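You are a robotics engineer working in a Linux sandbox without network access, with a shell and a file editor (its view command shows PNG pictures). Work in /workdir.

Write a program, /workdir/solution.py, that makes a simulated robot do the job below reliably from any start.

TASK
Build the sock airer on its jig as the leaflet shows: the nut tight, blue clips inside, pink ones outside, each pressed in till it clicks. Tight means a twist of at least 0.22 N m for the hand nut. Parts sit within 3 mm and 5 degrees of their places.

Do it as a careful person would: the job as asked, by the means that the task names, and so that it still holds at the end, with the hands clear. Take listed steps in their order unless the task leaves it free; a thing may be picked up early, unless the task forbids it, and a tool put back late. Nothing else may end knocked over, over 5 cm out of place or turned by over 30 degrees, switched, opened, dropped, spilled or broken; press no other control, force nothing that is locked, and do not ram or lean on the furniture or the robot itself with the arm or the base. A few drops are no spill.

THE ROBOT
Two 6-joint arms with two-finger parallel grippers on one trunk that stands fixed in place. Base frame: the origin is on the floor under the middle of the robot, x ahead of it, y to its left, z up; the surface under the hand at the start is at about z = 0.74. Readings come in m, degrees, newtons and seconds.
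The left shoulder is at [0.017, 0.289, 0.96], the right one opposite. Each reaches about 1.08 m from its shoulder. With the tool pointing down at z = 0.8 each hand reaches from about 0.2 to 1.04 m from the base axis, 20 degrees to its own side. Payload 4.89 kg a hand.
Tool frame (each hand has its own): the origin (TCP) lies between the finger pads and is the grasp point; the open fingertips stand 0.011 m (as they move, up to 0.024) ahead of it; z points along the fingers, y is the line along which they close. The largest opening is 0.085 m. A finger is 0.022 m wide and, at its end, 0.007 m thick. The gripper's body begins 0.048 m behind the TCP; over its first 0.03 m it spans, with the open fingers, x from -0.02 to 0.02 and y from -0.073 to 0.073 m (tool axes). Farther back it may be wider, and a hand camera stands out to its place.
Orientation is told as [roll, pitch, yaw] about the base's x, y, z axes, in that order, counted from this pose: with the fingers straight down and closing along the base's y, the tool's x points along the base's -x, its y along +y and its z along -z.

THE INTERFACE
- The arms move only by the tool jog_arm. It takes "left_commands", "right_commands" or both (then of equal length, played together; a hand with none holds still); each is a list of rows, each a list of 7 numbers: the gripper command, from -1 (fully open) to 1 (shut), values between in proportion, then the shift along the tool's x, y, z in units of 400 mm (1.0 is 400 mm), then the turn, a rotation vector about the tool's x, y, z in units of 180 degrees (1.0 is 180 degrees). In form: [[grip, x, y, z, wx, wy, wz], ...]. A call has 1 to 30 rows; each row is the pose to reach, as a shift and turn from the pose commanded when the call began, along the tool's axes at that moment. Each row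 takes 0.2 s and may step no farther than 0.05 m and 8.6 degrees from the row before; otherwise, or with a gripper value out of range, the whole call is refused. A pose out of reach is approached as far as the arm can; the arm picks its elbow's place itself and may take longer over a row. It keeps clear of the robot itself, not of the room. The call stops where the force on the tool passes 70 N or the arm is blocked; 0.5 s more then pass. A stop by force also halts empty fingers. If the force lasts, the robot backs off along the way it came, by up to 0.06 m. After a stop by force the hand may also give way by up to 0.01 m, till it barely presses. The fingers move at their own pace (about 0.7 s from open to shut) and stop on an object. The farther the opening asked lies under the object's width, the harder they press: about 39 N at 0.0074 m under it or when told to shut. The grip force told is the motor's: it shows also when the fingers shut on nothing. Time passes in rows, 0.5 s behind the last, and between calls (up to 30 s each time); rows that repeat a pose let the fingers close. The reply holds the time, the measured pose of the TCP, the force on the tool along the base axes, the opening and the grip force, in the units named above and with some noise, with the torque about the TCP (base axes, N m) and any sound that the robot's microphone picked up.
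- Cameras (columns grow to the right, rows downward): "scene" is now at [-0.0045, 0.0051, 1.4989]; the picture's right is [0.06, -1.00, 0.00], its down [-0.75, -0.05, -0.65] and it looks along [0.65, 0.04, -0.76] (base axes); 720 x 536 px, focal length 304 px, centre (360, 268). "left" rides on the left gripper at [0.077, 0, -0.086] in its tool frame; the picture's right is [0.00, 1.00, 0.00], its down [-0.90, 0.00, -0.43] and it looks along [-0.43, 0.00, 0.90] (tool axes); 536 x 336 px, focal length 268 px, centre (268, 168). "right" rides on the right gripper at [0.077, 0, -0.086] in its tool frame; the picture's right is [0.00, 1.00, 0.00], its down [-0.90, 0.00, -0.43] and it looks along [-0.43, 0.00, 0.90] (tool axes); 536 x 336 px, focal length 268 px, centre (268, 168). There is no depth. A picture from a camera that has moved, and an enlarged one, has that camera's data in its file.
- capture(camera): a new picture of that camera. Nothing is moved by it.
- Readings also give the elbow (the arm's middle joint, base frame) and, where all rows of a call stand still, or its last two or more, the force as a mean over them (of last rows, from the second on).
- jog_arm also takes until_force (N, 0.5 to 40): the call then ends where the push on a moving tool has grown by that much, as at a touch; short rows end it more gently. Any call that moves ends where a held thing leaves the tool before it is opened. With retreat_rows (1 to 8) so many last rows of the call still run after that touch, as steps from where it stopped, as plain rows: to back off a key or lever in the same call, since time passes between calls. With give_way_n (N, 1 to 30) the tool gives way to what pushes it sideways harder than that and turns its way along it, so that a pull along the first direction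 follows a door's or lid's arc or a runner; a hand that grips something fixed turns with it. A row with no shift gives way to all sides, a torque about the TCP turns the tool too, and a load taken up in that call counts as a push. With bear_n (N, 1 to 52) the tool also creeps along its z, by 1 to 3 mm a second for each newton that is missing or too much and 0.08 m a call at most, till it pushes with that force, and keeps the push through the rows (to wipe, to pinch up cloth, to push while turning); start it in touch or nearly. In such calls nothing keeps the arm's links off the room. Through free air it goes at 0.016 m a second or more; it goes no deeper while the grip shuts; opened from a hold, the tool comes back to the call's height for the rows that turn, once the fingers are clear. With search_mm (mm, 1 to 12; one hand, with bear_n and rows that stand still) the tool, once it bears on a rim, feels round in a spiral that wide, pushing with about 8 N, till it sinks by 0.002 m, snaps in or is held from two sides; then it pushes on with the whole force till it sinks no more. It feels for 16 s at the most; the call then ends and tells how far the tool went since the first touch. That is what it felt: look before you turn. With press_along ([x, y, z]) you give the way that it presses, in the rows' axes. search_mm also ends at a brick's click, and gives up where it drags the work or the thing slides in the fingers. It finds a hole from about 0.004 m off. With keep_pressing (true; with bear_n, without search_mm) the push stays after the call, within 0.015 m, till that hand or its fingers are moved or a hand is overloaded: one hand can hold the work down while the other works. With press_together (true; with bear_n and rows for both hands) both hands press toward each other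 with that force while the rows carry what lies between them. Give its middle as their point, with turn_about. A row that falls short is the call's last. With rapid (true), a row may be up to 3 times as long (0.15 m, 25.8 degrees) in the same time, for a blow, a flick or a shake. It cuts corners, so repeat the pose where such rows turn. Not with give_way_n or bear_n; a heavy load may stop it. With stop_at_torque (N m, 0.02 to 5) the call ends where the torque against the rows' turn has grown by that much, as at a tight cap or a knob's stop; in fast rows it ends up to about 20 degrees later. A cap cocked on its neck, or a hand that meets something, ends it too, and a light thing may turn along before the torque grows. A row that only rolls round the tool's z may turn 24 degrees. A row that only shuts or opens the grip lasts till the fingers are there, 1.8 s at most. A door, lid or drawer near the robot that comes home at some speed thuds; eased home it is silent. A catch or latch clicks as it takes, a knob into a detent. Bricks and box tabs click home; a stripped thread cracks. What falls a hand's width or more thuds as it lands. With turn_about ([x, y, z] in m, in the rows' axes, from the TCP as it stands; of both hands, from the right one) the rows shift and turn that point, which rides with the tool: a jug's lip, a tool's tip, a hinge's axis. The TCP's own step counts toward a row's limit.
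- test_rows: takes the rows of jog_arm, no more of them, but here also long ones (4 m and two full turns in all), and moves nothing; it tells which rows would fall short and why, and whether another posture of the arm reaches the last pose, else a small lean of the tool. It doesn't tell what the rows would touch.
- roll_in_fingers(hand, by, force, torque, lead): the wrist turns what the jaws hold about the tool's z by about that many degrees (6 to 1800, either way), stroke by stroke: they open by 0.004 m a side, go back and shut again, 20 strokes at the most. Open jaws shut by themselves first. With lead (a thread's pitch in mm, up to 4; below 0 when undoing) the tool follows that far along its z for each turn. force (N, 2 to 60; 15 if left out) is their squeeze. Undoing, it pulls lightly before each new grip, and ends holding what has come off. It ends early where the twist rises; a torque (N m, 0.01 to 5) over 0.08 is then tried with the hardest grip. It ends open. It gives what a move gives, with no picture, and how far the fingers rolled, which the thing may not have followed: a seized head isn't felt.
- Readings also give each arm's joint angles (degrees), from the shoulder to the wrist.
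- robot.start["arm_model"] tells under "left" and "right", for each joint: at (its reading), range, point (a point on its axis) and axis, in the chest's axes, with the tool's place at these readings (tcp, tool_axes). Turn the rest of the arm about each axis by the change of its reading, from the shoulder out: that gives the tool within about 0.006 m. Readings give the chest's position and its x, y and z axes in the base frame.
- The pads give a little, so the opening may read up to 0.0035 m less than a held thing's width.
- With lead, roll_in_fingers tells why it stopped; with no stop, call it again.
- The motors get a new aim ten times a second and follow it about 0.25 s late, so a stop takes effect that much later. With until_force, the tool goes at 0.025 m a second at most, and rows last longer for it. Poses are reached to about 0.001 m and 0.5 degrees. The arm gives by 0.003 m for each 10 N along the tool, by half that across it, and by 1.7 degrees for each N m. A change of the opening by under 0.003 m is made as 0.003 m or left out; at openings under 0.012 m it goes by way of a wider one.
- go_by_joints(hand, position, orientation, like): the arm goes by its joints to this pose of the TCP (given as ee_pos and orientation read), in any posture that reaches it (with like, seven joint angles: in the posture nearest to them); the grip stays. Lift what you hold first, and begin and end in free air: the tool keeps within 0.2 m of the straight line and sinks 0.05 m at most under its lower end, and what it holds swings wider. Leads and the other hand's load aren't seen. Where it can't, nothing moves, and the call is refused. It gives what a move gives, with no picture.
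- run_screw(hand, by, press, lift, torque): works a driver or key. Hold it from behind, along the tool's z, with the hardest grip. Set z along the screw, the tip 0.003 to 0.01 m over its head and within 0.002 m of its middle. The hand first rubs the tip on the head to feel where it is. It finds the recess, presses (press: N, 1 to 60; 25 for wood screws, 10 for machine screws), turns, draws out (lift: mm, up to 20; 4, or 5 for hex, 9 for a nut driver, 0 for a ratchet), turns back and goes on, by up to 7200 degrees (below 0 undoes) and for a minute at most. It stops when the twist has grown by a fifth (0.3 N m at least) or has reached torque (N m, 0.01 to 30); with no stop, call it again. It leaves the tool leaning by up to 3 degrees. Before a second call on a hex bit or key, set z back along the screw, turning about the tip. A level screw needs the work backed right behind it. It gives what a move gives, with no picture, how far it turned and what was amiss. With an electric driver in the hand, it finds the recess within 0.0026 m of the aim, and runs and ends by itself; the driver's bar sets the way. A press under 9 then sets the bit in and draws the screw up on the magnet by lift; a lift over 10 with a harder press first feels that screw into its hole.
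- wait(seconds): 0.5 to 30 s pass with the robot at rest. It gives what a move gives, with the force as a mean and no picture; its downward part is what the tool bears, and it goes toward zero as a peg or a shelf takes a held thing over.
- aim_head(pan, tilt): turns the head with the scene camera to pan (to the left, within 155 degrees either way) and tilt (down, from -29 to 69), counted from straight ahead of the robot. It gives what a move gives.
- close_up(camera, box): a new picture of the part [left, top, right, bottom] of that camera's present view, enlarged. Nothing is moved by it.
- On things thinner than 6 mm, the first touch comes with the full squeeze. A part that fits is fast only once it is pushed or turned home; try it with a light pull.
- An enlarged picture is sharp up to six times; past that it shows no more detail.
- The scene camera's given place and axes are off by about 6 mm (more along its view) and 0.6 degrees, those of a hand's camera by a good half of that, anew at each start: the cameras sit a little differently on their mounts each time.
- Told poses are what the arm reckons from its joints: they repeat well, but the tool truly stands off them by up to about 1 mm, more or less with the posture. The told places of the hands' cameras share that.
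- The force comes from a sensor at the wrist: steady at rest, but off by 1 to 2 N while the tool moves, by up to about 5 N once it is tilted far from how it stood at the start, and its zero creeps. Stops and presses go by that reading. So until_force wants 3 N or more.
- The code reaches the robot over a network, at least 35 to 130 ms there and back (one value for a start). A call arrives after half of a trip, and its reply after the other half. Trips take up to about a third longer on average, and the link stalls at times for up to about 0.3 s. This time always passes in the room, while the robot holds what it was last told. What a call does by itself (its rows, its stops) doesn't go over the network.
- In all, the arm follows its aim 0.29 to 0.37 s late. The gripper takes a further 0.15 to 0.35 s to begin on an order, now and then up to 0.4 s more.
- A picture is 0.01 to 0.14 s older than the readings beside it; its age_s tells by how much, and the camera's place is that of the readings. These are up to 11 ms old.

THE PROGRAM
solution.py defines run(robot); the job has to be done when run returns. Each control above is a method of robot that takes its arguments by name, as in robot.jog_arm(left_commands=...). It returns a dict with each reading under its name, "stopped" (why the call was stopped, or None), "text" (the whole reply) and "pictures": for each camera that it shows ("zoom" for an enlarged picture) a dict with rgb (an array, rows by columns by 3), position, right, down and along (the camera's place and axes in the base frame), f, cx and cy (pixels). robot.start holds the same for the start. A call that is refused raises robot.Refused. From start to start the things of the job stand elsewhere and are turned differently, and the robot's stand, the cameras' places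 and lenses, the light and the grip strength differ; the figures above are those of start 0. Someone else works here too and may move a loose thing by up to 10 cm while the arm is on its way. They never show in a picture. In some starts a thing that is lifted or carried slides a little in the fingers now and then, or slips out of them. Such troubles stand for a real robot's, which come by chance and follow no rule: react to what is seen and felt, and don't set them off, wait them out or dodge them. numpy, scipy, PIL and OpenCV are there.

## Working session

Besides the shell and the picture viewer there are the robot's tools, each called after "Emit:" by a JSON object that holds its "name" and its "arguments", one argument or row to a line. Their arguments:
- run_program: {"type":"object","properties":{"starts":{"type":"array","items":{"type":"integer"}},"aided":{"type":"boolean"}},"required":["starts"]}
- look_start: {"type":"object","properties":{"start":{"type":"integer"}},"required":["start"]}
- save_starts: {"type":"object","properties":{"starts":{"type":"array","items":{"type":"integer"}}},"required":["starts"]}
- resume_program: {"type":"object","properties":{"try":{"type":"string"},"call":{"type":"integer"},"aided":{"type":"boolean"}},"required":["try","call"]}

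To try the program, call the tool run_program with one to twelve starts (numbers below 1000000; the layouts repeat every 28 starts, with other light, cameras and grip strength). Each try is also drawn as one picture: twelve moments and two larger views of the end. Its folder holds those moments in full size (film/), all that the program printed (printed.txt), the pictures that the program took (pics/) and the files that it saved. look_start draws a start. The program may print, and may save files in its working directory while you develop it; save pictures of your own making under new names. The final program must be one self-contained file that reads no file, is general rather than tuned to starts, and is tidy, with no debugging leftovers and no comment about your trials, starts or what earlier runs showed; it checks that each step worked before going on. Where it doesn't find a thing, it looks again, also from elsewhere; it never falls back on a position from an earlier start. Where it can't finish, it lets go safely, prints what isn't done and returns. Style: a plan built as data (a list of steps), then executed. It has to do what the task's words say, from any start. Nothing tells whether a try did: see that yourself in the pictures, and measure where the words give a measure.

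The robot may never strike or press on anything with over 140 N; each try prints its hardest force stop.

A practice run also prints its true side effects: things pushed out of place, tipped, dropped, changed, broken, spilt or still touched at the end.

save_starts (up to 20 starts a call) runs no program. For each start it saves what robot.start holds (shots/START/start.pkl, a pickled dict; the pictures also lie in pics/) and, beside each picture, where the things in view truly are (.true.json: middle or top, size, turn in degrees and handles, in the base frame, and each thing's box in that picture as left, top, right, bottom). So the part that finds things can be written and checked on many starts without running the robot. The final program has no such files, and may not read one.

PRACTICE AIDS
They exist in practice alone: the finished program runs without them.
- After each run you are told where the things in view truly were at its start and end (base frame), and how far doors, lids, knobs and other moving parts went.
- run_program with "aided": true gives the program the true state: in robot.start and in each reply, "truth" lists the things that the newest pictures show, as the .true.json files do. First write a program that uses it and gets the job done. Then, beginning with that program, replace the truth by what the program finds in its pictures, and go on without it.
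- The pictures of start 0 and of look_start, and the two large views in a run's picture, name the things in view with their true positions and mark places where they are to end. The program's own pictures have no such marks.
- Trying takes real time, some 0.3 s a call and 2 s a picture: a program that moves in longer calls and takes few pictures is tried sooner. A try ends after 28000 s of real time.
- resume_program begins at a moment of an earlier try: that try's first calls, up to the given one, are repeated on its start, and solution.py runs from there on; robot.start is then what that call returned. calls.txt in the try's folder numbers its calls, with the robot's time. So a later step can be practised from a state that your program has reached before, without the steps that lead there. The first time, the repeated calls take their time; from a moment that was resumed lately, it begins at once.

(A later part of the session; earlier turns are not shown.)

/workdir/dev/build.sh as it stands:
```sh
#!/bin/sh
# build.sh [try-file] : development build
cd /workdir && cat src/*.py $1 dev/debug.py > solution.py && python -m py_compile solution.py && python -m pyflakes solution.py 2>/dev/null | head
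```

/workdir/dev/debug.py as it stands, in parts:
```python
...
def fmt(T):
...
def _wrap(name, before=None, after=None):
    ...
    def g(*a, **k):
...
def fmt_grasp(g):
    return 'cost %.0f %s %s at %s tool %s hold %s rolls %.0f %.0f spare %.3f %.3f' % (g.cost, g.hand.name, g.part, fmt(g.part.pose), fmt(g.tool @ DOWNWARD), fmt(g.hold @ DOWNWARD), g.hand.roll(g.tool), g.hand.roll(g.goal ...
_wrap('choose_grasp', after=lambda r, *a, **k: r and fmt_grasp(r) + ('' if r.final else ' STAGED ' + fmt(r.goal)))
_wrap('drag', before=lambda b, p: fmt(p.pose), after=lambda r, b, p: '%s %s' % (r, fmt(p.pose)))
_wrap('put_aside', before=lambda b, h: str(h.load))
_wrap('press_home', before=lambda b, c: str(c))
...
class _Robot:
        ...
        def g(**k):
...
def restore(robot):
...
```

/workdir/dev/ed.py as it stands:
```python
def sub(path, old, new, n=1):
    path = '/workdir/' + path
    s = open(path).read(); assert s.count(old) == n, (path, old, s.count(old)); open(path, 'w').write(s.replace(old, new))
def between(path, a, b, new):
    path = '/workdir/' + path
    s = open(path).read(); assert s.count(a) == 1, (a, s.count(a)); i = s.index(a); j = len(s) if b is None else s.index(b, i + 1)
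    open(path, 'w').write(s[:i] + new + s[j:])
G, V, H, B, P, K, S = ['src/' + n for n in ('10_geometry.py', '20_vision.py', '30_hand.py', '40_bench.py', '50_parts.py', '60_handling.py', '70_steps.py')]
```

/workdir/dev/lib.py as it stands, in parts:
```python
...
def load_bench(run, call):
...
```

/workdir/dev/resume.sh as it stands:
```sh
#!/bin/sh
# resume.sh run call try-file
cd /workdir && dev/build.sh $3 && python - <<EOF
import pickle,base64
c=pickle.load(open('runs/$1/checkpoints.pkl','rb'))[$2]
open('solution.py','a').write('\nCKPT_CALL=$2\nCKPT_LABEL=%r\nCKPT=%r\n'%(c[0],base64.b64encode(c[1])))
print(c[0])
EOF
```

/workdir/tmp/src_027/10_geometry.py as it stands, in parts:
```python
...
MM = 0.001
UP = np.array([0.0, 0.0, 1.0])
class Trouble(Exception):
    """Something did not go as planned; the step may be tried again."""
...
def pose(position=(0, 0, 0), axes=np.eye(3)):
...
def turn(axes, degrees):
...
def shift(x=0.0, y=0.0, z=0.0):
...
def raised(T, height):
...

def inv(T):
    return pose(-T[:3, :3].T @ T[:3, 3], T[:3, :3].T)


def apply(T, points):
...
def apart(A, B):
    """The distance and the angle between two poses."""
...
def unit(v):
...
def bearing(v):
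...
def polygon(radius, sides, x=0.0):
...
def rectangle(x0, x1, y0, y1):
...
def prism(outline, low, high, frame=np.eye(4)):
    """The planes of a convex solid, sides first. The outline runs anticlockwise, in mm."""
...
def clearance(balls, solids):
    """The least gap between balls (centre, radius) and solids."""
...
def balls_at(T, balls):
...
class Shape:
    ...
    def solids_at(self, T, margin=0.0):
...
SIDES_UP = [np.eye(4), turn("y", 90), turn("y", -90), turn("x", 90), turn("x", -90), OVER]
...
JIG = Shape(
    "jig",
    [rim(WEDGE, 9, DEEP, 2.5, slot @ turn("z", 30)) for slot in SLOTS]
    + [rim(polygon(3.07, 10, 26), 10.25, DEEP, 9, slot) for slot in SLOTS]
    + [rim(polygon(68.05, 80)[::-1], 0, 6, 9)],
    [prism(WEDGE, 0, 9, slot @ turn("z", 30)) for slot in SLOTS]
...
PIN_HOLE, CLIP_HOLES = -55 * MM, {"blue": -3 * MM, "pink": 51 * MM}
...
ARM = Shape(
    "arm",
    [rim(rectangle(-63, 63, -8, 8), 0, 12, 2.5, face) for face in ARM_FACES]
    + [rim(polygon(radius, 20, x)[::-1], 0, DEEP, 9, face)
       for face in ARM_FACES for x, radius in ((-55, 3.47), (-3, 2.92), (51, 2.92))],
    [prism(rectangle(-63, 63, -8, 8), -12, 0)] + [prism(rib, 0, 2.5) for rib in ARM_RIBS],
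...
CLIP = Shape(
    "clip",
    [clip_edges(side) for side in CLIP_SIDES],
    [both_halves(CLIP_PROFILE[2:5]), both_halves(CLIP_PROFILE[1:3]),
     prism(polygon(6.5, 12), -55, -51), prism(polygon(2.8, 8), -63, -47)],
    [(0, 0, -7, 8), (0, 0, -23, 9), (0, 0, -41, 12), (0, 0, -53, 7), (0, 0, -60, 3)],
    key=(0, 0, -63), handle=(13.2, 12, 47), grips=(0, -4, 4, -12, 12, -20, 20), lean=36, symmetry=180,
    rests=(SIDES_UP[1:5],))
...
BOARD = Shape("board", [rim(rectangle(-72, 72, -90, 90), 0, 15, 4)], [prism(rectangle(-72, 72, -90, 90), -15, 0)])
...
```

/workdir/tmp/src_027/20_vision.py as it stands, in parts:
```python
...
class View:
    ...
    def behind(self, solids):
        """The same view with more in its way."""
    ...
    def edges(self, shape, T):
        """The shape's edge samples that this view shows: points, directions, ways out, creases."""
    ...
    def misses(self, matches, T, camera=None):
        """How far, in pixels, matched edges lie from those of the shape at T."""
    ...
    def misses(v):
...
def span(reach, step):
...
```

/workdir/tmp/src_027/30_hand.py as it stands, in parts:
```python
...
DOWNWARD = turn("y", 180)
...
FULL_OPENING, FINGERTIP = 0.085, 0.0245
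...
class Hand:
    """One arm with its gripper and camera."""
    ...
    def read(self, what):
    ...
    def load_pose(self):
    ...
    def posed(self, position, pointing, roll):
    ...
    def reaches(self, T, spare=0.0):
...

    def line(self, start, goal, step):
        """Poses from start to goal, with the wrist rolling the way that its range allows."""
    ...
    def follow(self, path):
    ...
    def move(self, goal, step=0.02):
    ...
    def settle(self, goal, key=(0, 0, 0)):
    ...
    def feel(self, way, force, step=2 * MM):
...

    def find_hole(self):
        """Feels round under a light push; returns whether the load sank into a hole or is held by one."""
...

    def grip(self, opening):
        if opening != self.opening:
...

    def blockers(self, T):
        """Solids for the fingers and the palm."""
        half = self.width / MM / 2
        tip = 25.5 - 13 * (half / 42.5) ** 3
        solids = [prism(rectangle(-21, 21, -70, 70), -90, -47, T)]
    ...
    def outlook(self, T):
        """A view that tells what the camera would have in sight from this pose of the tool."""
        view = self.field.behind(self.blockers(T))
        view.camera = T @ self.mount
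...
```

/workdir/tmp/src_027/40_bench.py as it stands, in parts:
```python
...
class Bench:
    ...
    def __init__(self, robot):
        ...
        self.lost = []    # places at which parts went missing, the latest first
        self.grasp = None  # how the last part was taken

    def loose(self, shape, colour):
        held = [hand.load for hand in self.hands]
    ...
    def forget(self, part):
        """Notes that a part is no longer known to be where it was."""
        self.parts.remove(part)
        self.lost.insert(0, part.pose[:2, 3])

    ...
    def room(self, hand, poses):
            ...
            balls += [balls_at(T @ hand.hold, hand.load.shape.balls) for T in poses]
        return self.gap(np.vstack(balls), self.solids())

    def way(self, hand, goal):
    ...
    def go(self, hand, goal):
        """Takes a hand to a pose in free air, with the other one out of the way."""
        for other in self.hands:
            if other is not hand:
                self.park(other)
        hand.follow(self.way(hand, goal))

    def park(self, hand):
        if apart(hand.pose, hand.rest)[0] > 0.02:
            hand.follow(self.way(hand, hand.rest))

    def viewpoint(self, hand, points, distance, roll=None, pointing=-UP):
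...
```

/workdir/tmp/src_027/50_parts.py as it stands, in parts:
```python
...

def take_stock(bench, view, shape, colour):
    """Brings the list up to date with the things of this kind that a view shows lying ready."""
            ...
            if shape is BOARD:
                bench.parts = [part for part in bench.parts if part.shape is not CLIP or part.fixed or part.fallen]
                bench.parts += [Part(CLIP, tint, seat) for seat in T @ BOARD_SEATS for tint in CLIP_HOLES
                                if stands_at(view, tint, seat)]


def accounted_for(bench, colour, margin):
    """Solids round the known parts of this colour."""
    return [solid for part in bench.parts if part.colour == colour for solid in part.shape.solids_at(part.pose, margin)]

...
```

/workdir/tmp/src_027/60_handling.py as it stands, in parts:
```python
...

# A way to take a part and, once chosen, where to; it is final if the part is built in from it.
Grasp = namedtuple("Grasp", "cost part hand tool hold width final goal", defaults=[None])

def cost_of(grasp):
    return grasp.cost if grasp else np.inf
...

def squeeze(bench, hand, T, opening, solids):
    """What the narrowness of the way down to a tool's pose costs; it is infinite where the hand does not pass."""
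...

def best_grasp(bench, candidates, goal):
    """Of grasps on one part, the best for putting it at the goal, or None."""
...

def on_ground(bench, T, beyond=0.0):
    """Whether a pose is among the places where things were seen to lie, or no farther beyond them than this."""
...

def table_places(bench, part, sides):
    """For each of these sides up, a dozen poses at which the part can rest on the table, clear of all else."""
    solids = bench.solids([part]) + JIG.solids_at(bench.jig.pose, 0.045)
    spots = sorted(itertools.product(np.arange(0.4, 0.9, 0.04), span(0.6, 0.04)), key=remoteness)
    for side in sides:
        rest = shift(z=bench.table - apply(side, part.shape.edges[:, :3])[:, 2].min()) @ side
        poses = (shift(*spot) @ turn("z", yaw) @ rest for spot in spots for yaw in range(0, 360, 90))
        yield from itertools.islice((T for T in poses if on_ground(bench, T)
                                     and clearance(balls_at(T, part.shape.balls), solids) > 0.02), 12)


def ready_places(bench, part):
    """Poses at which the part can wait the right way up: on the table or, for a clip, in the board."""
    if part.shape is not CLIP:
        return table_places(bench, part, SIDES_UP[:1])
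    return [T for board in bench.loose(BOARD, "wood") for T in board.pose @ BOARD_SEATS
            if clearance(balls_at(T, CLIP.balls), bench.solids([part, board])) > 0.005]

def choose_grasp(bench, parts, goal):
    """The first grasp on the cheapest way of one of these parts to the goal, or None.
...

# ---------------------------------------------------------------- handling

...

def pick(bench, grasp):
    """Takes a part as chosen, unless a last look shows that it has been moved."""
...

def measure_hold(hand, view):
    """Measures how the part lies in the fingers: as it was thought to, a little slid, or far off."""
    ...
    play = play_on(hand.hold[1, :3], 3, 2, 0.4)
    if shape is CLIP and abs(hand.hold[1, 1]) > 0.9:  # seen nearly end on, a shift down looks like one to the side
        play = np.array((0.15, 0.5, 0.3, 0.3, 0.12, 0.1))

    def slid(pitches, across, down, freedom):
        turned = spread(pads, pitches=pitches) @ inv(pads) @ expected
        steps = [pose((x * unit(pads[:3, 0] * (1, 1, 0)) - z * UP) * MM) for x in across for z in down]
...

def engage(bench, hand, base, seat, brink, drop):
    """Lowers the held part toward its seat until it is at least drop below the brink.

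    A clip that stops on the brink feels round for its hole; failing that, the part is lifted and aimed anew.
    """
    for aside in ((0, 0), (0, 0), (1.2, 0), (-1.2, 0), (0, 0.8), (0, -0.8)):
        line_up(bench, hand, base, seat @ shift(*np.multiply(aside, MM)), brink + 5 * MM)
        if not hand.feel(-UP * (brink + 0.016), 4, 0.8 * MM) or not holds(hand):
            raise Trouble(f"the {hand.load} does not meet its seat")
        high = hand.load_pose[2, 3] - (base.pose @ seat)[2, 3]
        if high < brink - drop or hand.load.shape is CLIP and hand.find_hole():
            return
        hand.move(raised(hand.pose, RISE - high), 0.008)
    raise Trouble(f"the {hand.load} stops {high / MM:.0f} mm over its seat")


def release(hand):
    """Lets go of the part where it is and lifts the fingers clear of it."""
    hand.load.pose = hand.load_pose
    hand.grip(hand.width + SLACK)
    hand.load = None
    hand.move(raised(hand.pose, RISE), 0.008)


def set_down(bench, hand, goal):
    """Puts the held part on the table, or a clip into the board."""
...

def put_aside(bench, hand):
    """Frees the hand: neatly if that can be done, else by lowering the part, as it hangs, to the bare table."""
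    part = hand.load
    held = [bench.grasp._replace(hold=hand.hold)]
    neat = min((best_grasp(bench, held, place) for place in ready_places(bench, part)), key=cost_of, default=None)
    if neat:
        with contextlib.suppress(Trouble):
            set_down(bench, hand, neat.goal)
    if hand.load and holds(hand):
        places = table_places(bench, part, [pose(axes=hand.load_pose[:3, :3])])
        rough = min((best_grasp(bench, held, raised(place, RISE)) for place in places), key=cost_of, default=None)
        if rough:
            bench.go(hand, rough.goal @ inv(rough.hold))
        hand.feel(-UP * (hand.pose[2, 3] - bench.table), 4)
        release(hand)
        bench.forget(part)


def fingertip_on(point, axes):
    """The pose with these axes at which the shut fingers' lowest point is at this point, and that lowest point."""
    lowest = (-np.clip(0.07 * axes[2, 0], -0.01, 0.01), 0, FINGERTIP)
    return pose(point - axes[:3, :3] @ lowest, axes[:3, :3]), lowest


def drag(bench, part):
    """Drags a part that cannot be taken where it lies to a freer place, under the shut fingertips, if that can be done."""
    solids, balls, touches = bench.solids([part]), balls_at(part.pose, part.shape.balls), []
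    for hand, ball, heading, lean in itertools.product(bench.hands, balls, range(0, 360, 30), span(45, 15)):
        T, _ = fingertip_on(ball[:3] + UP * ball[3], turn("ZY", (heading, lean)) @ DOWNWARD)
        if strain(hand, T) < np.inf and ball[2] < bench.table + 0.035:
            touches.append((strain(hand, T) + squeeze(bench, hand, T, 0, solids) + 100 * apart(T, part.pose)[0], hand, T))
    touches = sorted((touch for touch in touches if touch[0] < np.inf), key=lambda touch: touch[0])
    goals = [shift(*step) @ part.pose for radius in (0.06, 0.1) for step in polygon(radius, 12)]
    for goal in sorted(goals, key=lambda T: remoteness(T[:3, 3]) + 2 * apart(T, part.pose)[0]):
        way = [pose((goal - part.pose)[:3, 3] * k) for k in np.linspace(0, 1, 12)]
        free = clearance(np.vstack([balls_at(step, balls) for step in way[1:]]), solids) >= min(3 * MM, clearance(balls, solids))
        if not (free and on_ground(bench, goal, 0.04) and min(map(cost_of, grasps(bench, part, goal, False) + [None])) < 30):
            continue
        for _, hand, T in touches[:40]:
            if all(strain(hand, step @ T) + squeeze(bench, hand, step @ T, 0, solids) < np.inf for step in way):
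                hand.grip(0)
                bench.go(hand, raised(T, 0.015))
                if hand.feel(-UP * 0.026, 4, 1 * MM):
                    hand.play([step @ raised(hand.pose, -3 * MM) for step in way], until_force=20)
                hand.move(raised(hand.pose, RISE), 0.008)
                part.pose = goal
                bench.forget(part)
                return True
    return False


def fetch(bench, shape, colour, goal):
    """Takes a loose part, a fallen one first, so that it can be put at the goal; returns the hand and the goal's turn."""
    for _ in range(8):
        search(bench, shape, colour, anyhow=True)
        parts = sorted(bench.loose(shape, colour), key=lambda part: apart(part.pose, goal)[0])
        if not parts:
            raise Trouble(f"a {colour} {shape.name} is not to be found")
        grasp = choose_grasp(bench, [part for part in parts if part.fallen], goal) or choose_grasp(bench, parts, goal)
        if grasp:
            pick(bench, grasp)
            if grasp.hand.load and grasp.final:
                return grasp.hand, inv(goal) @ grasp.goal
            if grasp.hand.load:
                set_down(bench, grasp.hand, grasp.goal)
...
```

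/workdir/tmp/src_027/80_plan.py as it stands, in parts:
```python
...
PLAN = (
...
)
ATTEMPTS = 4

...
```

```bash
cd /workdir && cat > tmp/e28.py <<'EOF'
exec(open('/workdir/dev/ed.py').read())
# geometry
sub(G, '''def inv(T):''', '''def moved(T, step):
    return pose(step) @ T


def inv(T):''')
sub(G, 'grips=(0, -4, 4, -12, 12, -20, 20)', 'grips=(0, -4, 4, -16, 16, -23, 23)')
# hand
between(H, '    def find_hole(self):', '    def grip(self', '')
between(H, '    def blockers(self, T):', '        tip = 25.5', '''    def blockers(self, T, width):
        """Solids for the fingers and the palm."""
        half = width / MM / 2
''')
sub(H, 'self.field.behind(self.blockers(T))', 'self.field.behind(self.blockers(T, self.width))')
sub(H, '''    def line(self, start, goal, step):''', '''    def solids(self, T, width):
        """What the other hand has to keep clear of."""
        return self.blockers(T, width) + [prism(rectangle(-70, 105, -70, 70), -310, -78, T)]

    def line(self, start, goal, step):''')
# bench
sub(B, '''        self.grasp = None  # how the last part was taken
''', '''        self.grasp = None  # how the last part was taken
        self.misses = []   # the tool's poses at which the fingers did not get their part
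''')
sub(B, '''        return self.gap(np.vstack(balls), self.solids())
''', '''        other = self.other(hand)
        return self.gap(np.vstack(balls), self.solids() + (other.solids(other.pose, other.width) if other.load else []))
''')
sub(B, '''        """Takes a hand to a pose in free air, with the other one out of the way."""
        for other in self.hands:
            if other is not hand:
                self.park(other)
''', '''        """Takes a hand to a pose in free air, with the other one out of the way unless it holds something."""
        if not self.other(hand).load:
            self.park(self.other(hand))
''')
sub(B, '''    def loose(self, shape, colour):''', '''    def other(self, hand):
        return self.hands[hand is self.hands[0]]

    def loose(self, shape, colour):''')
sub(B, '''        self.parts.remove(part)
''', '''        self.parts = [each for each in self.parts if each is not part]
''')
# parts
sub(P, '''                                if stands_at(view, tint, seat)]
''', '''                                if stands_at(view, tint, seat)]
        elif shape is BOARD:
            change = max((T @ turn("z", yaw) @ inv(olds[0].pose) for yaw in (0, 180)), key=np.trace)
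            for part in olds + standing_clips(bench):
                part.pose = change @ part.pose
''')
sub(P, '[part for part in bench.parts if part.shape is not CLIP or part.fixed or part.fallen]', '[part for part in bench.parts if part not in standing_clips(bench)]')
sub(P, '''def take_stock(''', '''def standing_clips(bench):
    return [part for colour in CLIP_HOLES for part in bench.loose(CLIP, colour) if not part.fallen]


def take_stock(''')
# handling
between(K, '# A way to take a part and', 'def cost_of', '''# How to take a part, by which way out and, once chosen, where to. It is final if the part is built in from it.
Grasp = namedtuple("Grasp", "cost part hand tool way hold width final goal for_other", defaults=[None, False])


''')
between(K, 'def squeeze(', 'def best_grasp(', '''def squeeze(bench, hand, T, opening, solids, way=UP):
    """What the narrowness of a way out from a tool's pose costs; it is infinite where the hand does not pass."""
    body = hand.body(T, opening)
    gap = bench.gap(np.vstack([body + (*way * back, 0) for back in np.arange(4 * MM, 0.1, 0.012)]), solids)
    return 10 * max(0, 5 - gap / MM) if gap > 1.5 * MM else np.inf


def way_out(bench, hand, T, opening, solids):
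    """The way by which the fingers come and go, and its cost: upward between the pads if that is free, else backward."""
    for extra, way in ((0, unit(UP - T[:3, 1] * T[2, 1])), (15, -T[:3, 2])):
        cost = extra + squeeze(bench, hand, T, opening, solids, way)
        if cost < np.inf:
            break
    return way, cost


def grasps(bench, part, T, final, held=None):
    """All ways in which a hand could take the part if it lay at T, or if the other held it there in that grasp."""
    solids = bench.solids([part]) + (held.hand.solids(T @ inv(held.hold), held.width) if held else [])
    hands, found = [bench.other(held.hand)] if held else bench.hands, []
    for (cost, width, G), hand in itertools.product(holds_on(part.shape, T, final), hands):
        cost += strain(hand, T @ G) + 10 * apart(hand.pose, T)[0]
        cost += 50 * sum(np.less(apart(T @ G, miss), (0.008, 15)).all() for miss in bench.misses)
        if cost < np.inf:
            way, narrow = way_out(bench, hand, T @ G, width + SLACK, solids)
            found.append(Grasp(cost + narrow, part, hand, T @ G, way, inv(G), width, final))
    return [grasp for grasp in found if grasp.cost < np.inf]


''')
sub(K, '''def on_ground(''', '''def first_grasp(bench, candidates, groups):
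    """The best grasp for the first of these groups of places in which any can be served, or None."""
    bests = (min((best_grasp(bench, candidates, place) for place in group), key=cost_of, default=None) for group in groups)
    return next(filter(None, bests), None)


def on_ground(''')
between(K, 'def table_places(', 'def ready_places(', '''def table_places(bench, part, sides):
    """For each of these sides up, a dozen new poses at which the part can rest on the table, clear of all else."""
    solids = bench.solids([part]) + JIG.solids_at(bench.jig.pose, 0.045)
    spots = sorted(itertools.product(np.arange(0.4, 0.9, 0.04), span(0.6, 0.04)), key=remoteness)
    for side in sides:
        rest = shift(z=bench.table - apply(side, part.shape.edges[:, :3])[:, 2].min()) @ side
        poses = (shift(*spot) @ turn("z", yaw) @ rest for spot in spots for yaw in range(0, 360, 90))
        new = (T for T in poses if on_ground(bench, T) and np.greater(apart(T, part.pose), (0.1, 45)).any())
        yield from itertools.islice((T for T in new if clearance(balls_at(T, part.shape.balls), solids) > 0.02), 12)


def rest_places(bench, part):
    return [table_places(bench, part, sides) for sides in part.shape.rests]


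''')
between(K, 'def choose_grasp(', '# ---------------------------------------------------------------- handling', '''def offered(bench, grasp):
    """The grasp with a goal at which it holds a clip upright by its legs, in the air between the hands, or None."""
    hand, place = grasp.hand, np.array((0.5, 0, bench.table + 0.27))
    goal = pose(place) @ turn("z", bearing(place - hand.shoulder) - bearing(grasp.hold[2, :3]))
    T = goal @ inv(grasp.hold)
    by_legs = apply(T, (0, 0, FINGERTIP))[2] < place[2] - 0.035
    if by_legs and -0.35 < T[2, 2] < 0.15 and hand.reaches(T, 0.006):
        return grasp._replace(goal=goal, for_other=True)
    return None


def stops_for(bench, part, firsts):
    """Those of the grasps that bring the part to a stop the right way up, with their goals."""
    upright = [grasp for grasp in firsts if part.shape is not CLIP or grasp.hold[2, 2] < -0.8]
    if upright:
        yield from (best_grasp(bench, upright, place) for place in ready_places(bench, part))
    if part.shape is CLIP:
        yield from (offered(bench, grasp) for grasp in firsts)


def choose_grasp(bench, parts, goal):
    """The first grasp on the cheapest way of one of these parts to the goal, or None.

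    The way is direct, or has a stop the right way up; a fallen part may need a rest on another side before that.
    """
    best = None
    for part in parts:
        if cost_of(best) > 15:
            best = min(best, best_grasp(bench, grasps(bench, part, part.pose, True), goal), key=cost_of)
    for part in parts:
        firsts = grasps(bench, part, part.pose, False) if cost_of(best) > DETOUR + 25 else []
        for first in sorted(stops_for(bench, part, firsts), key=cost_of):
            if cost_of(first) + DETOUR < cost_of(best):
                second = best_grasp(bench, grasps(bench, part, first.goal, True, first.for_other and first), goal)
                best = min(best, first._replace(cost=first.cost + DETOUR + cost_of(second)), key=cost_of)
        if part.fallen and not best:
            best = first_grasp(bench, firsts, rest_places(bench, part))
    return best


''')
between(K, 'def pick(', 'def measure_hold(', '''def release(hand, way=UP * RISE):
    """Lets go of the part where it is and draws the fingers clear of it."""
    hand.load.pose = hand.load_pose
    hand.grip(hand.width + SLACK)
    hand.load = None
    hand.move(moved(hand.pose, way), 0.008)


def come_near(bench, hand, T, way, distance):
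    """Brings the tool, down this way out, to this distance from a pose."""
    if way[2] > 0.99:
        bench.go(hand, moved(T, way * distance))
    else:
        bench.go(hand, moved(T, way * 0.09))
        hand.move(moved(T, way * distance), 0.01)


def pick(bench, grasp):
    """Takes a part as chosen, unless a last look shows that it has been moved."""
    part, hand, way, bench.grasp = grasp.part, grasp.hand, grasp.way, grasp
    hand.grip(grasp.width + SLACK)
    come_near(bench, hand, grasp.tool, way, RISE)
    if not confirm(bench, hand, part):
        return
    tool, other = part.pose @ inv(grasp.hold), bench.other(hand)
    hand.settle(moved(tool, way * RISE), (0, 0, FINGERTIP))
    if hand.feel(-way * RISE, 5, 3 * MM):
        hand.move(moved(hand.pose, way * MM))
    if (hand.pose - tool)[:3, 3] @ way < 3.5 * MM:
        hand.grip(0)
    if not holds(hand) or hand.width > grasp.width + (3.5 if grasp.final else 6) * MM:
        hand.grip(grasp.width + SLACK)
        hand.move(moved(hand.pose, way * RISE), 0.008)
        bench.forget(part)
        bench.misses.append(tool)
        raise Trouble(f"the fingers did not get the {part}")
    offset = apply(inv(hand.pose), part.pose[:3, 3]) - grasp.hold[:3, 3]
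    hand.load, hand.hold = part, moved(grasp.hold, offset * (1, 0, 1))
    if other.load:
        release(other, -other.pose[:3, 2] * 0.06)
    elif hand.feel(way * 0.016, 15, 5 * MM):
        raise Trouble(f"the {part} did not come up")


''')
between(K, '    if shape is CLIP and abs(hand.hold[1, 1]) > 0.9:', '\n    def slid(', '''    if shape is CLIP and hand.hold[2, 2] < -0.8:  # seen nearly end on, a shift down looks like one to the side
        play = np.array((0.15, 0.5, 0.3, 0.3, 0.12, 0.1))
''')
between(K, 'def engage(', 'def set_down(', '''def engage(bench, hand, base, seat, brink, drop):
    """Lowers the held part toward its seat until it is at least drop below the brink.

    Where it stops on the brink, it is aimed anew and tried at more and more places round the aim.
    """
    asides = np.vstack([(0, 0)] + [polygon(0.7 * MM * ring, 6 * ring) for ring in (1, 2, 3)])
    for count in (1, 7, len(asides)):
        line_up(bench, hand, base, seat, brink + 5 * MM)
        seated, highs = base.pose @ seat @ inv(hand.hold), []
        for aside in asides[:count]:
            if highs:
                hand.settle(shift(*aside, max(highs) + 3 * MM) @ seated, apply(hand.hold, hand.load.shape.key))
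            if not hand.feel(-UP * (brink + 0.016), 4, 0.8 * MM) or not holds(hand):
                raise Trouble(f"the {hand.load} does not meet its seat")
            highs.append(hand.load_pose[2, 3] - (base.pose @ seat)[2, 3])
            if highs[-1] < np.clip(np.median(highs), brink, brink + drop) - drop:
                return
            hand.move(raised(hand.pose, max(brink - highs[-1], 0) + 5 * MM), 0.008)
        hand.move(raised(seated, RISE), 0.008)
    raise Trouble(f"the {hand.load} stops {highs[0] / MM:.0f} mm over its seat")


''')
between(K, 'def put_aside(', 'def fingertip_on(', '''def put_aside(bench, hand):
    """Frees the hand: neatly if that can be done, else by lowering the part, as it hangs, to the bare table."""
    part = hand.load
    held = [bench.grasp._replace(hand=hand, tool=hand.pose, hold=hand.hold, width=hand.width)]
    neat = first_grasp(bench, held, [ready_places(bench, part), *rest_places(bench, part)])
    if neat:
        with contextlib.suppress(Trouble):
            set_down(bench, hand, neat.goal)
    if hand.load and holds(hand):
        sides = (pose(axes=(T @ hand.hold)[:3, :3]) for T in (hand.pose, DOWNWARD))
        rough = first_grasp(bench, held, ([raised(T, RISE) for T in table_places(bench, part, [side])] for side in sides))
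        if rough:
            bench.go(hand, rough.goal @ inv(rough.hold))
        hand.feel(-UP * (hand.pose[2, 3] - bench.table), 4)
        release(hand)
        bench.forget(part)


def hand_over(bench, held, goal):
    """Holds a clip up by its legs and takes it by its head with the other hand; returns that hand's grasp."""
    giver, part = held.hand, held.part
    bench.go(giver, held.goal @ inv(held.hold))
    measure_hold(giver, giver.snap(apply(giver.load_pose, part.shape.points)))
    part.pose = giver.load_pose
    grasp = best_grasp(bench, grasps(bench, part, part.pose, True, held._replace(hold=giver.hold)), goal)
    if grasp:
        pick(bench, grasp)
    if giver.load:
        raise Trouble(f"the {part} did not pass from hand to hand")
    return grasp


''')
between(K, 'def drag(', None, '''def drag(bench, part):
    """Drags a part that cannot be taken where it lies to a freer place, under the shut fingertips, if that can be done."""
    solids, balls, touches = bench.solids([part]), balls_at(part.pose, part.shape.balls), []
    for hand, ball, heading, lean in itertools.product(bench.hands, balls, range(0, 360, 30), span(54, 18)):
        T, _ = fingertip_on(ball[:3] + UP * ball[3], turn("ZY", (heading, lean)) @ DOWNWARD)
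        if strain(hand, T) < np.inf and ball[3] > 5 * MM:
            way, narrow = way_out(bench, hand, T, 0, solids)
            touches.append((strain(hand, T) + narrow + 300 * np.linalg.norm(ball - balls.mean(0)), hand, T, way))
    touches = sorted((touch for touch in touches if touch[0] < np.inf), key=lambda touch: touch[0])
    goals = [shift(*step) @ part.pose for radius in (0.025, 0.06, 0.1) for step in polygon(radius, 12)]
    for goal in sorted(goals, key=lambda T: remoteness(T[:3, 3]) + 2 * apart(T, part.pose)[0]):
        steps = [pose((goal - part.pose)[:3, 3] * k) for k in np.linspace(0, 1, 12)]
        room = clearance(np.vstack([balls_at(step, balls) for step in steps[1:]]), solids) + 0.5 * MM
        if (room < min(3 * MM, clearance(balls, solids)) or not on_ground(bench, goal, 0.04 if part.shape is ARM else 0.3)
                or min(map(cost_of, [None, *grasps(bench, part, goal, False)])) > 40):
            continue
        for _, hand, T, way in touches[:40]:
            if all(strain(hand, step @ T) + squeeze(bench, hand, step @ T, 0, solids, way) < np.inf for step in steps):
                hand.grip(0)
                come_near(bench, hand, T, way, 0.012)
                if hand.feel(-way * 0.012, 4, 1 * MM) or hand.feel(-UP * 0.011, 4, 1 * MM):
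                    hand.play([step @ raised(hand.pose, -3 * MM) for step in steps], until_force=20)
                hand.move(moved(hand.pose, way * RISE), 0.008)
                part.pose = goal
                bench.forget(part)
                return True
    return False


def fetch(bench, shape, colour, goal):
    """Takes a loose part, a fallen one first, so that it can be put at the goal; returns the hand and the goal's turn."""
    for _ in range(8):
        search(bench, shape, colour, anyhow=True)
        parts = sorted(bench.loose(shape, colour), key=lambda part: apart(part.pose, goal)[0])
        if not parts:
            raise Trouble(f"a {colour} {shape.name} is not to be found")
        fallen = [part for part in parts if part.fallen]
        grasp = choose_grasp(bench, fallen, goal)
        if not grasp and any(drag(bench, part) for part in fallen if part.points[:, 2].mean() > bench.jig.pose[2, 3]):
            continue
        grasp = grasp or choose_grasp(bench, [part for part in parts if not part.fallen], goal)
        if not grasp:
            if any(drag(bench, part) for part in parts):
                continue
            break
        pick(bench, grasp)
        if grasp.hand.load and grasp.for_other:
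            grasp = hand_over(bench, grasp, goal)
        if grasp.hand.load and grasp.final:
            return grasp.hand, inv(goal) @ grasp.goal
        if grasp.hand.load:
            set_down(bench, grasp.hand, grasp.goal)
    raise Trouble(f"no hand can take the {colour} {shape.name} to its place")


''')
sub('src/80_plan.py', 'ATTEMPTS = 4', 'ATTEMPTS = 8')
sub('dev/debug.py', "' STAGED ' + fmt(r.goal)))", "(' STAGED OFFER ' if r.for_other else ' STAGED ') + fmt(r.goal)) + (' WAY %s' % r.way if r.way[2] < .99 else ''))")
sub('dev/debug.py', "_wrap('put_aside'", "_wrap('hand_over', before=lambda *a: '', after=lambda r, *a: fmt_grasp(r))\n_wrap('put_aside'")
EOF
python tmp/e28.py && dev/build.sh && cat > tmp/t28.py <<'EOF'
exec(open('/workdir/dev/lib.py').read())
import time
OldGrasp=Grasp
def lb(run,call):
    global Grasp
    Grasp=namedtuple("Grasp", "cost part hand tool hold width final goal", defaults=[None]); b=load_bench(run,call); Grasp=OldGrasp; b.misses=[]; return b
def show(b,g):
    print('  ',g and 'cost %.0f %s tool %s hold %s way %s final %s other %s goal %s'%(g.cost,g.hand.name,fmt(g.tool@DOWNWARD),fmt(g.hold@DOWNWARD),g.way,g.final,g.for_other,fmt(g.goal)))
class Stop(Exception): pass
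def come_near(bench,hand,T,way,d): print('   DRAG',hand.name,fmt(T@DOWNWARD),way, fmt(sys._getframe(1).f_locals['goal'])); raise Stop
import sys
Hand.grip=lambda *a:None
for run,call,col,slot in (('027_start27',362,'blue',5),('027_start27',306,'blue',2),('027_start12',620,'pink',5)):
    b=lb(run,call); goal=b.built['arm',slot].pose@clip_seat(col)
    ps=[p for p in b.loose(CLIP,col) if p.fallen]; print(run,[fmt(p.pose) for p in ps])
    t=time.time(); g=choose_grasp(b,ps,goal); show(b,g); print('   %.1fs'%(time.time()-t))
    if not g:
        t=time.time()
        try: print(drag(b,ps[0]))
        except Stop: pass
        print('   %.1fs'%(time.time()-t))
b=lb('027_start23',337)
for h in b.hands: h.load=None
for xy in ((.44,.08),(.8,-.4)):
 for side in SIDES_UP[2:4]:
  for yaw in range(0,360,90):
    p=Part(CLIP,'blue',shift(*xy,b.table-apply(side,CLIP.edges[:,:3])[:,2].min())@turn('z',yaw)@side); p.fallen=True
    t=time.time(); g=choose_grasp(b,[p],b.built['arm',0].pose@clip_seat('blue')); print('%.1fs'%(time.time()-t),end=''); show(b,g)
EOF
python tmp/t28.py 2>&1 | grep -v Gimbal | cut -c1-230
```

```text
  t=time.time(); g=choose_grasp(b,[p],b.built['arm',0].pose@clip_seat('blue')); print('%.1fs'%(time.time()-t),end=''); show(b,g)
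027_start27 ['[658.6 -136.7 835.6 | -76.77 -55.39 -16.00]']
   None
   1.9s
   DRAG left [658.0 -143.6 867.2 | 0.00 -0.00 90.00] [0. 0. 1.] [606.6 -166.7 835.6 | -76.77 -55.39 -16.00]
   11.7s
027_start27 ['[658.6 -136.7 835.6 | -76.77 -55.39 -16.00]']
   None
   1.8s
   DRAG left [655.0 -177.2 866.8 | 0.00 -0.00 0.00] [0. 0. 1.] [633.6 -136.7 835.6 | -76.77 -55.39 -16.00]
   3.1s
027_start12 ['[676.8 -110.6 746.2 | 90.46 1.31 -92.96]']
   cost 173 right tool [662.2 -110.3 765.4 | -2.25 54.44 175.21] hold [-7.1 0.0 23.0 | -36.00 0.00 -90.00] way [-0.813  0.029  0.581] final False other False goal [715.4 -199.1 809.4 | 0.00 0.00 -176.85]
   3.3s
1.6s   cost 53 left tool [479.5 80.0 770.0 | 0.00 -0.00 180.00] hold [-39.5 0.0 19.9 | 180.00 -90.00 0.00] way [0. 0. 1.] final False other True goal [500.0 0.0 1009.7 | 0.00 0.00 136.33]
1.6s   cost 53 left tool [440.0 119.5 770.0 | 0.00 -0.00 -90.00] hold [-39.5 0.0 19.9 | 180.00 -90.00 0.00] way [0. 0. 1.] final False other True goal [500.0 0.0 1009.7 | 0.00 0.00 136.33]
1.6s   cost 53 left tool [400.5 80.0 770.0 | 0.00 -0.00 -0.00] hold [-39.5 0.0 19.9 | 180.00 -90.00 0.00] way [0. 0. 1.] final False other True goal [500.0 0.0 1009.7 | 0.00 0.00 136.33]
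1.7s   cost 56 left tool [440.0 42.4 771.0 | 0.00 6.00 90.00] hold [-39.5 0.0 16.9 | -0.00 -84.00 180.00] way [0. 0. 1.] final False other True goal [500.0 0.0 1009.7 | 0.00 0.00 136.33]
1.4s   cost 91 left tool [440.0 119.5 766.2 | 0.00 -0.00 -90.00] hold [-39.5 0.0 20.5 | -90.00 0.00 -90.00] way [0. 0. 1.] final False other True goal [500.0 0.0 1009.7 | 0.00 0.00 46.33]
1.5s   cost 91 left tool [400.5 80.0 766.2 | 0.00 -0.00 -0.00] hold [-39.5 0.0 20.5 | -90.00 0.00 -90.00] way [0. 0. 1.] final False other True goal [500.0 0.0 1009.7 | 0.00 0.00 46.33]
1.9s   cost 97 left tool [440.0 44.3 768.0 | 0.00 12.00 90.00] hold [-39.5 0.0 14.4 | -78.00 0.00 -90.00] way [0. 0. 1.] final False other True goal [500.0 0.0 1009.7 | 0.00 0.00 46.33]
1.6s   cost 94 left tool [477.6 80.0 767.2 | 0.00 6.00 180.00] hold [-39.6 0.0 17.5 | -84.00 0.00 -90.00] way [0. 0. 1.] final False other True goal [500.0 0.0 1009.7 | 0.00 0.00 46.33]
1.2s   cost 4 right tool [823.5 -400.0 770.0 | 0.00 -0.00 0.00] hold [23.5 0.0 19.9 | 0.00 -90.00 0.00] way [0. 0. 1.] final False other False goal [400.0 120.0 750.1 | 90.00 -90.00 0.00]
1.7s   None
0.9s   None
1.6s   cost 54 right tool [800.0 -439.5 770.0 | 0.00 -0.00 90.00] hold [-39.5 0.0 19.9 | 180.00 -90.00 0.00] way [0. 0. 1.] final False other True goal [500.0 0.0 1009.7 | 0.00 0.00 -136.32]
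1.7s   None
0.9s   None
1.6s   cost 93 right tool [800.0 -439.5 766.2 | 0.00 -0.00 90.00] hold [-39.5 0.0 20.5 | -90.00 0.00 -90.00] way [0. 0. 1.] final False other True goal [500.0 0.0 1009.7 | 0.00 0.00 133.68]
1.2s   cost 19 right tool [823.5 -400.0 766.2 | 0.00 -0.00 -0.00] hold [23.5 -0.0 20.5 | -90.00 0.00 90.00] way [0. 0. 1.] final False other False goal [400.0 120.0 745.7 | 90.00 0.00 0.00]
```

```bash
cd /workdir && cat > dev/try_on.py <<'EOF'


def run(robot):
    bench = restore(robot); bench.misses = getattr(bench, 'misses', [])
    first = [s[0] for s in PLAN].index(CKPT_LABEL)
    for step in PLAN[first:first + STEPS]:
        for _ in range(4):
            if attempt(bench, *step): break
            attempt(bench, "free the hands", recover)
        else: return
STEPS = 1
EOF
dev/resume.sh 027_start23 337 dev/try_on.py
```

```text
fit blue clip 1
```

Emit:
{"name": "resume_program", "arguments": {
  "try": "027_start23",
  "call": 337,
  "aided": true
}}

```text
start 23: the program ran to its end; ended at 985 s after 81 calls; force stops 0; side effects: none; picture: runs/028_start23/film.png
truly, at the start (base frame, m): airer arm middle [0.844, -0.103, 0.747], turned -68.0 degrees; airer arm middle [0.38, 0.165, 0.747], turned 79.0 degrees; airer arm middle [0.463, 0.131, 0.747], turned 48.0 degrees; airer arm middle [0.729, 0.352, 0.747], turned 89.0 degrees; airer arm middle [0.522, 0.282, 0.747], turned 22.0 degrees; airer arm middle [0.602, 0.442, 0.747], turned 47.0 degrees; sock clip middle [0.782, -0.388, 0.778], turned -20.0 degrees; sock clip middle [0.733, -0.371, 0.778], turned -20.0 degrees; sock clip middle [0.699, -0.31, 0.778], turned -20.0 degrees; sock clip middle [0.797, -0.345, 0.778], turned -20.0 degrees; sock clip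 middle [0.73, -0.223, 0.778], turned -20.0 degrees; sock clip middle [0.715, -0.267, 0.778], turned -20.0 degrees; sock clip middle [0.779, -0.241, 0.778], turned -20.0 degrees; sock clip middle [0.748, -0.327, 0.778], turned -20.0 degrees; sock clip middle [0.813, -0.302, 0.778], turned -20.0 degrees; sock clip middle [0.764, -0.284, 0.778], turned -20.0 degrees
truly, at the end (base frame, m): airer arm middle [0.696, -0.009, 0.825], turned 31.0 degrees; airer arm middle [0.555, -0.01, 0.825], turned 151.0 degrees; airer arm middle [0.625, 0.031, 0.825], turned 91.0 degrees; airer arm middle [0.624, -0.132, 0.825], turned -90.0 degrees; airer arm middle [0.555, -0.09, 0.825], turned -150.0 degrees; airer arm middle [0.695, -0.092, 0.825], turned -30.0 degrees; sock clip middle [0.699, -0.311, 0.778], turned -19.0 degrees; sock clip middle [0.341, -0.006, 0.746], turned -84.0 degrees; sock clip middle [0.693, -0.011, 0.854], turned 31.0 degrees; sock clip middle [0.783, -0.249, 0.779], turned -7.0 degrees; sock clip middle [0.812, -0.302, 0.778], turned -19.0 degrees; sock clip middle [0.763, -0.285, 0.778], turned -19.0 degrees; sock clip middle [0.828, -0.258, 0.778], turned -19.0 degrees; hand nut middle [0.625, -0.05, 0.842], turned 49.0 degrees; airer hub middle [0.625, -0.05, 0.793], turned -91.0 degrees; clip board middle [0.756, -0.306, 0.747], turned -109.0 degrees
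fit blue clip 1: the right hand did not get where it was sent: None
free the hands: the right hand has no free way
```

```bash
cd /workdir && grep -v '^  fit' runs/028_start23/log.txt | cut -c1-260 | head -60
```

```text
CHECKPOINT 338 fit blue clip 1
    t834.2 r 8  [0.722, -0.1567, 0.9759] [0.1, -0.3, 60.5] F [-0.4, 0.9, -0.1] w 0.0 26.7 
    t836.4 r 2  [0.7219, -0.1565, 0.9759] [0.1, -0.3, 60.8] F [-0.5, 0.6, -0.1] w 0.0852 0.0 
TAKE_STOCK -> pc6 bc5 yn0 ga0 wb1
TAKE_STOCK -> pc6 bc5 yn0 ga0 wb1
EXAMINE blue [ 792.75 -207.65  747.7 ]
    t838.5 r 4  [0.803, -0.1967, 0.9139] [0.1, 0.2, 56.1] F [-0.5, -0.2, 0.8] w 0.0852 0.2 
    t840.8 r 6  [0.7056, -0.1958, 0.8898] [-30.0, -18.9, 60.6] F [1.6, 1.2, 2.0] w 0.0852 0.0 
    t843.6 r 9  [0.8063, -0.2958, 0.8902] [27.6, -22.6, 36.0] F [0.8, 0.9, 0.5] w 0.0852 0.0 
    t845.7 r 5  [0.8066, -0.2244, 0.9133] [6.3, -7.6, 57.5] F [-0.1, 0.3, 0.5] w 0.0852 0.0 
    t849.1 r 11  [0.7864, -0.0997, 0.8753] [18.7, 29.8, 124.7] F [0.4, -2.2, 0.2] w 0.0852 0.2 
CARVE -> 209
MAKE_OUT clip 209 [790.3 -208.4 753.3 | -69.90 -68.65 -12.10] -> [787.2 -205.0 736.5 | 167.03 -23.99 179.79] seen 0.38
   TRUTH sock clip [0.803, -0.207, 0.746] -90.0 tilt 91 [0.739, 0.753]
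EXAMINE blue [ 825.27 -207.86  747.7 ]
    t858.5 r 7  [0.8255, -0.1921, 0.9144] [0.0, 0.2, 97.9] F [-0.1, 0.6, 0.8] w 0.0852 0.1 
    t860.8 r 6  [0.7277, -0.1918, 0.8825] [-34.1, 8.9, 102.9] F [0.9, 1.1, 1.7] w 0.0852 0.0 
    t863.7 r 9  [0.8275, -0.2901, 0.8929] [-1.3, -35.0, 92.6] F [1.3, 0.7, 0.4] w 0.0852 0.1 
    t865.7 r 5  [0.8255, -0.2206, 0.9147] [-2.2, -9.5, 108.0] F [0.3, -0.5, 0.2] w 0.0852 0.1 
    t868.4 r 8  [0.8187, -0.1011, 0.8756] [21.7, 27.7, 130.2] F [0.3, -1.9, 0.5] w 0.0852 0.2 
CARVE -> 401
MAKE_OUT clip 401 [804.7 -207.7 750.5 | 109.03 -1.73 0.24] -> [834.3 -207.8 746.3 | 90.24 0.17 89.91] seen 0.87
   TRUTH sock clip [0.803, -0.207, 0.746] -90.0 tilt 91 [0.739, 0.753]
CHOOSE_GRASP -> cost 43 right blue clip at [834.3 -207.8 746.3 | 90.24 0.17 89.91] tool [839.7 -207.8 769.0 | -0.18 18.24 -0.14] hold [-2.1 0.0 23.2 | -72.00 0.00 -90.00] rolls -5 -35 spare 0.030 0.236 STAGED [440.0 80.0 745.7 | 90.00 0.00 90.00]
    t878.5 r 2  [0.8187, -0.1012, 0.8756] [21.7, 27.6, 130.1] F [0.1, -2.1, 0.3] w 0.0257 0.1 
    t882.9 r 18  [0.8391, -0.2075, 0.803] [-0.6, 18.3, -0.3] F [0.1, -0.4, 0.0] w 0.0257 0.0 
    settle x2 [0.8393, -0.2073, 0.8032] [-0.5, 18.3, -0.2] key err [-0.4   0.07  0.22] ang 0.35
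    t888.3 r 12 {'until_force': 5} [0.8395, -0.2072, 0.7691] [-0.5, 18.3, -0.1] F [0.2, -1.1, 0.5] w 0.0257 0.1 
    t889.9 r 2  [0.8395, -0.2072, 0.7693] [-0.5, 18.3, -0.1] F [0.3, -1.1, 0.4] w 0.0136 33.0 
    t891.5 r 4 {'until_force': 15} [0.84, -0.2072, 0.7857] [-0.5, 18.3, -0.1] F [-0.2, -1.4, -0.1] w 0.0136 32.9 
PICK -> [-2.3 0.0 23.4 | -72.00 0.00 -90.00] key [57.57 -0.   42.91]
    t898.2 r 29  [0.4448, 0.0802, 0.8015] [0.2, 17.7, -0.2] F [-0.3, -1.2, -0.2] w 0.0136 32.7 
MEASURE_HOLD -> [-2.4 -0.0 22.9 | -70.07 0.17 -90.62] key [56.81 -0.72 44.41]
    settle x1 [0.446, 0.0804, 0.7769] [0.1, 19.7, -0.7] key err [0.45 0.43 0.82] ang 0.29
    t902.2 r 16 {'until_force': 4} [0.4461, 0.0802, 0.769] [0.1, 19.8, -0.7] F [-0.4, -1.1, 0.0] w 0.0136 32.6 stopped in row 10 (right hand): touch
    t903.8 r 2  [0.4461, 0.0802, 0.769] [0.1, 19.8, -0.7] F [-0.6, -1.0, 0.1] w 0.0252 0.0 
    t905.6 r 5  [0.4459, 0.0802, 0.8029] [0.1, 19.7, -0.7] F [0.4, -1.4, -1.1] w 0.0252 0.1 
CHOOSE_GRASP -> cost 89 right blue clip at [440.5 80.5 745.7 | 90.00 0.00 89.66] tool [401.0 80.7 766.2 | -0.00 0.00 -0.34] hold [-39.5 0.0 20.5 | -90.00 0.00 -90.00] rolls -43 -0 spare 0.293 0.131 STAGED OFFER [500.0 0.0 1009.7 | 0.00 0.00 133.68]
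    t908.8 r 2  [0.4459, 0.0802, 0.8029] [0.1, 19.8, -0.7] F [0.6, -1.5, -1.2] w 0.0332 0.1 
    t910.4 r 4  [0.4011, 0.0804, 0.8001] [0.2, 0.2, -0.1] F [0.5, -1.2, -0.2] w 0.0332 0.1 
    settle x4 [0.4026, 0.0803, 0.8008] [-0.1, 0.1, -0.6] key err [ 0.82 -0.54  0.6 ] ang 0.28
    t917.8 r 12 {'until_force': 5} [0.4021, 0.0809, 0.7662] [-0.2, 0.1, -0.6] F [-0.1, -0.7, 1.0] w 0.0332 0.1 
    t919.6 r 2  [0.4021, 0.0809, 0.7661] [-0.2, 0.1, -0.6] F [0.2, -0.5, 0.9] w 0.0207 32.7 
    t921.2 r 4 {'until_force': 15} [0.4022, 0.0808, 0.7823] [-0.2, 0.1, -0.6] F [-0.3, 0.1, -0.2] w 0.0207 32.5 
PICK -> [-39.2 0.0 20.3 | -90.00 0.00 -90.00] key [23.82 -0.   20.33]
HAND_OVER 
    t925.4 r 17  [0.4846, -0.0146, 0.97] [152.8, -89.7, -109.1] F [4.1, 3.5, 1.8] w 0.0207 32.9 
MEASURE_HOLD -> [-38.6 0.1 20.0 | -91.04 -0.02 -90.16] key [24.41 -0.1  18.87]
    t927.5 l 2  [0.3612, 0.6017, 1.0764] [-0.3, -0.5, -0.1] F [-0.1, -0.3, -0.1] w 0.0245 0.1 
    t931.7 l 17  [0.4989, -0.0006, 1.0458] [-0.8, 0.2, -46.4] F [1.1, -0.3, -0.2] w 0.0245 0.2 
    settle x4 [0.498, 0.0005, 1.0461] [-0.5, -0.2, -46.9] key err [-0.2   0.82 -0.08] ang 0.32
    t939.1 l 12 {'until_force': 5} [0.4981, 0.0002, 1.0123] [-0.5, -0.2, -46.9] F [0.5, -0.5, -0.1] w 0.0245 0.1 
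    t940.8 l 2  [0.4981, 0.0001, 1.0123] [-0.5, -0.3, -46.9] F [0.3, -0.5, 0.3] w 0.0121 32.8 
    t942.3 r 2  [0.4846, -0.0148, 0.97] [143.9, -89.8, -100.2] F [4.3, 2.9, 1.9] w 0.0325 0.1 
    t944.3 r 8  [0.4587, -0.0396, 0.9711] [-56.3, -89.7, 99.9] F [3.8, 3.5, 2.1] w 0.0325 0.1 right hand out of reach, approached as far as the arm can: row 6 (row 6: joint 4 at its end (1 is at the shoulder); short by 0.009 m and 0.0 degrees)
TROUBLE the right hand did not get where it was sent: None
   TRUTH sock clip [0.499, -0.001, 0.977] -46.0 tilt 1 [0.945, 1.008]
   TRUTH sock clip [0.783, -0.249, 0.779] -8.0 tilt 20 [0.746, 0.813]
PUT_ASIDE blue clip
TROUBLE the right hand has no free way
```

```bash
cd /workdir && cat > tmp/e29.py <<'EOF'
exec(open('/workdir/dev/ed.py').read())
sub(K, '''    hand, place = grasp.hand, np.array((0.5, 0, bench.table + 0.27))
''', '''    hand = grasp.hand
    place = np.array((0.5, -0.15 * np.sign(hand.shoulder[1]), bench.table + 0.27))
''')
sub(K, 'holds a clip upright by its legs, in the air between the hands, or None.', 'holds a clip upright by its legs, in the air before the other hand, or None.')
sub(B, '''    def park(self, hand):
''', '''    def park(self, hand):
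        if hand.pose[2, 2] > -0.5:  # a level tool has to be turned down before it comes near its shoulder
            hand.follow(self.way(hand, hand.posed((hand.pose + hand.rest)[:3, 3] / 2, -UP, 0)))
''')
sub(K, '''        if rough:
            bench.go(hand, rough.goal @ inv(rough.hold))
''', '''        if rough:
            with contextlib.suppress(NoWay):
                bench.go(hand, rough.goal @ inv(rough.hold))
''')
EOF
python tmp/e29.py && sed -i '/^PLAN.insert/d' dev/drop.py && dev/build.sh dev/drop.py && rm -rf tmp/src_029 && cp -r src tmp/src_029
```

```text
(no output)
```

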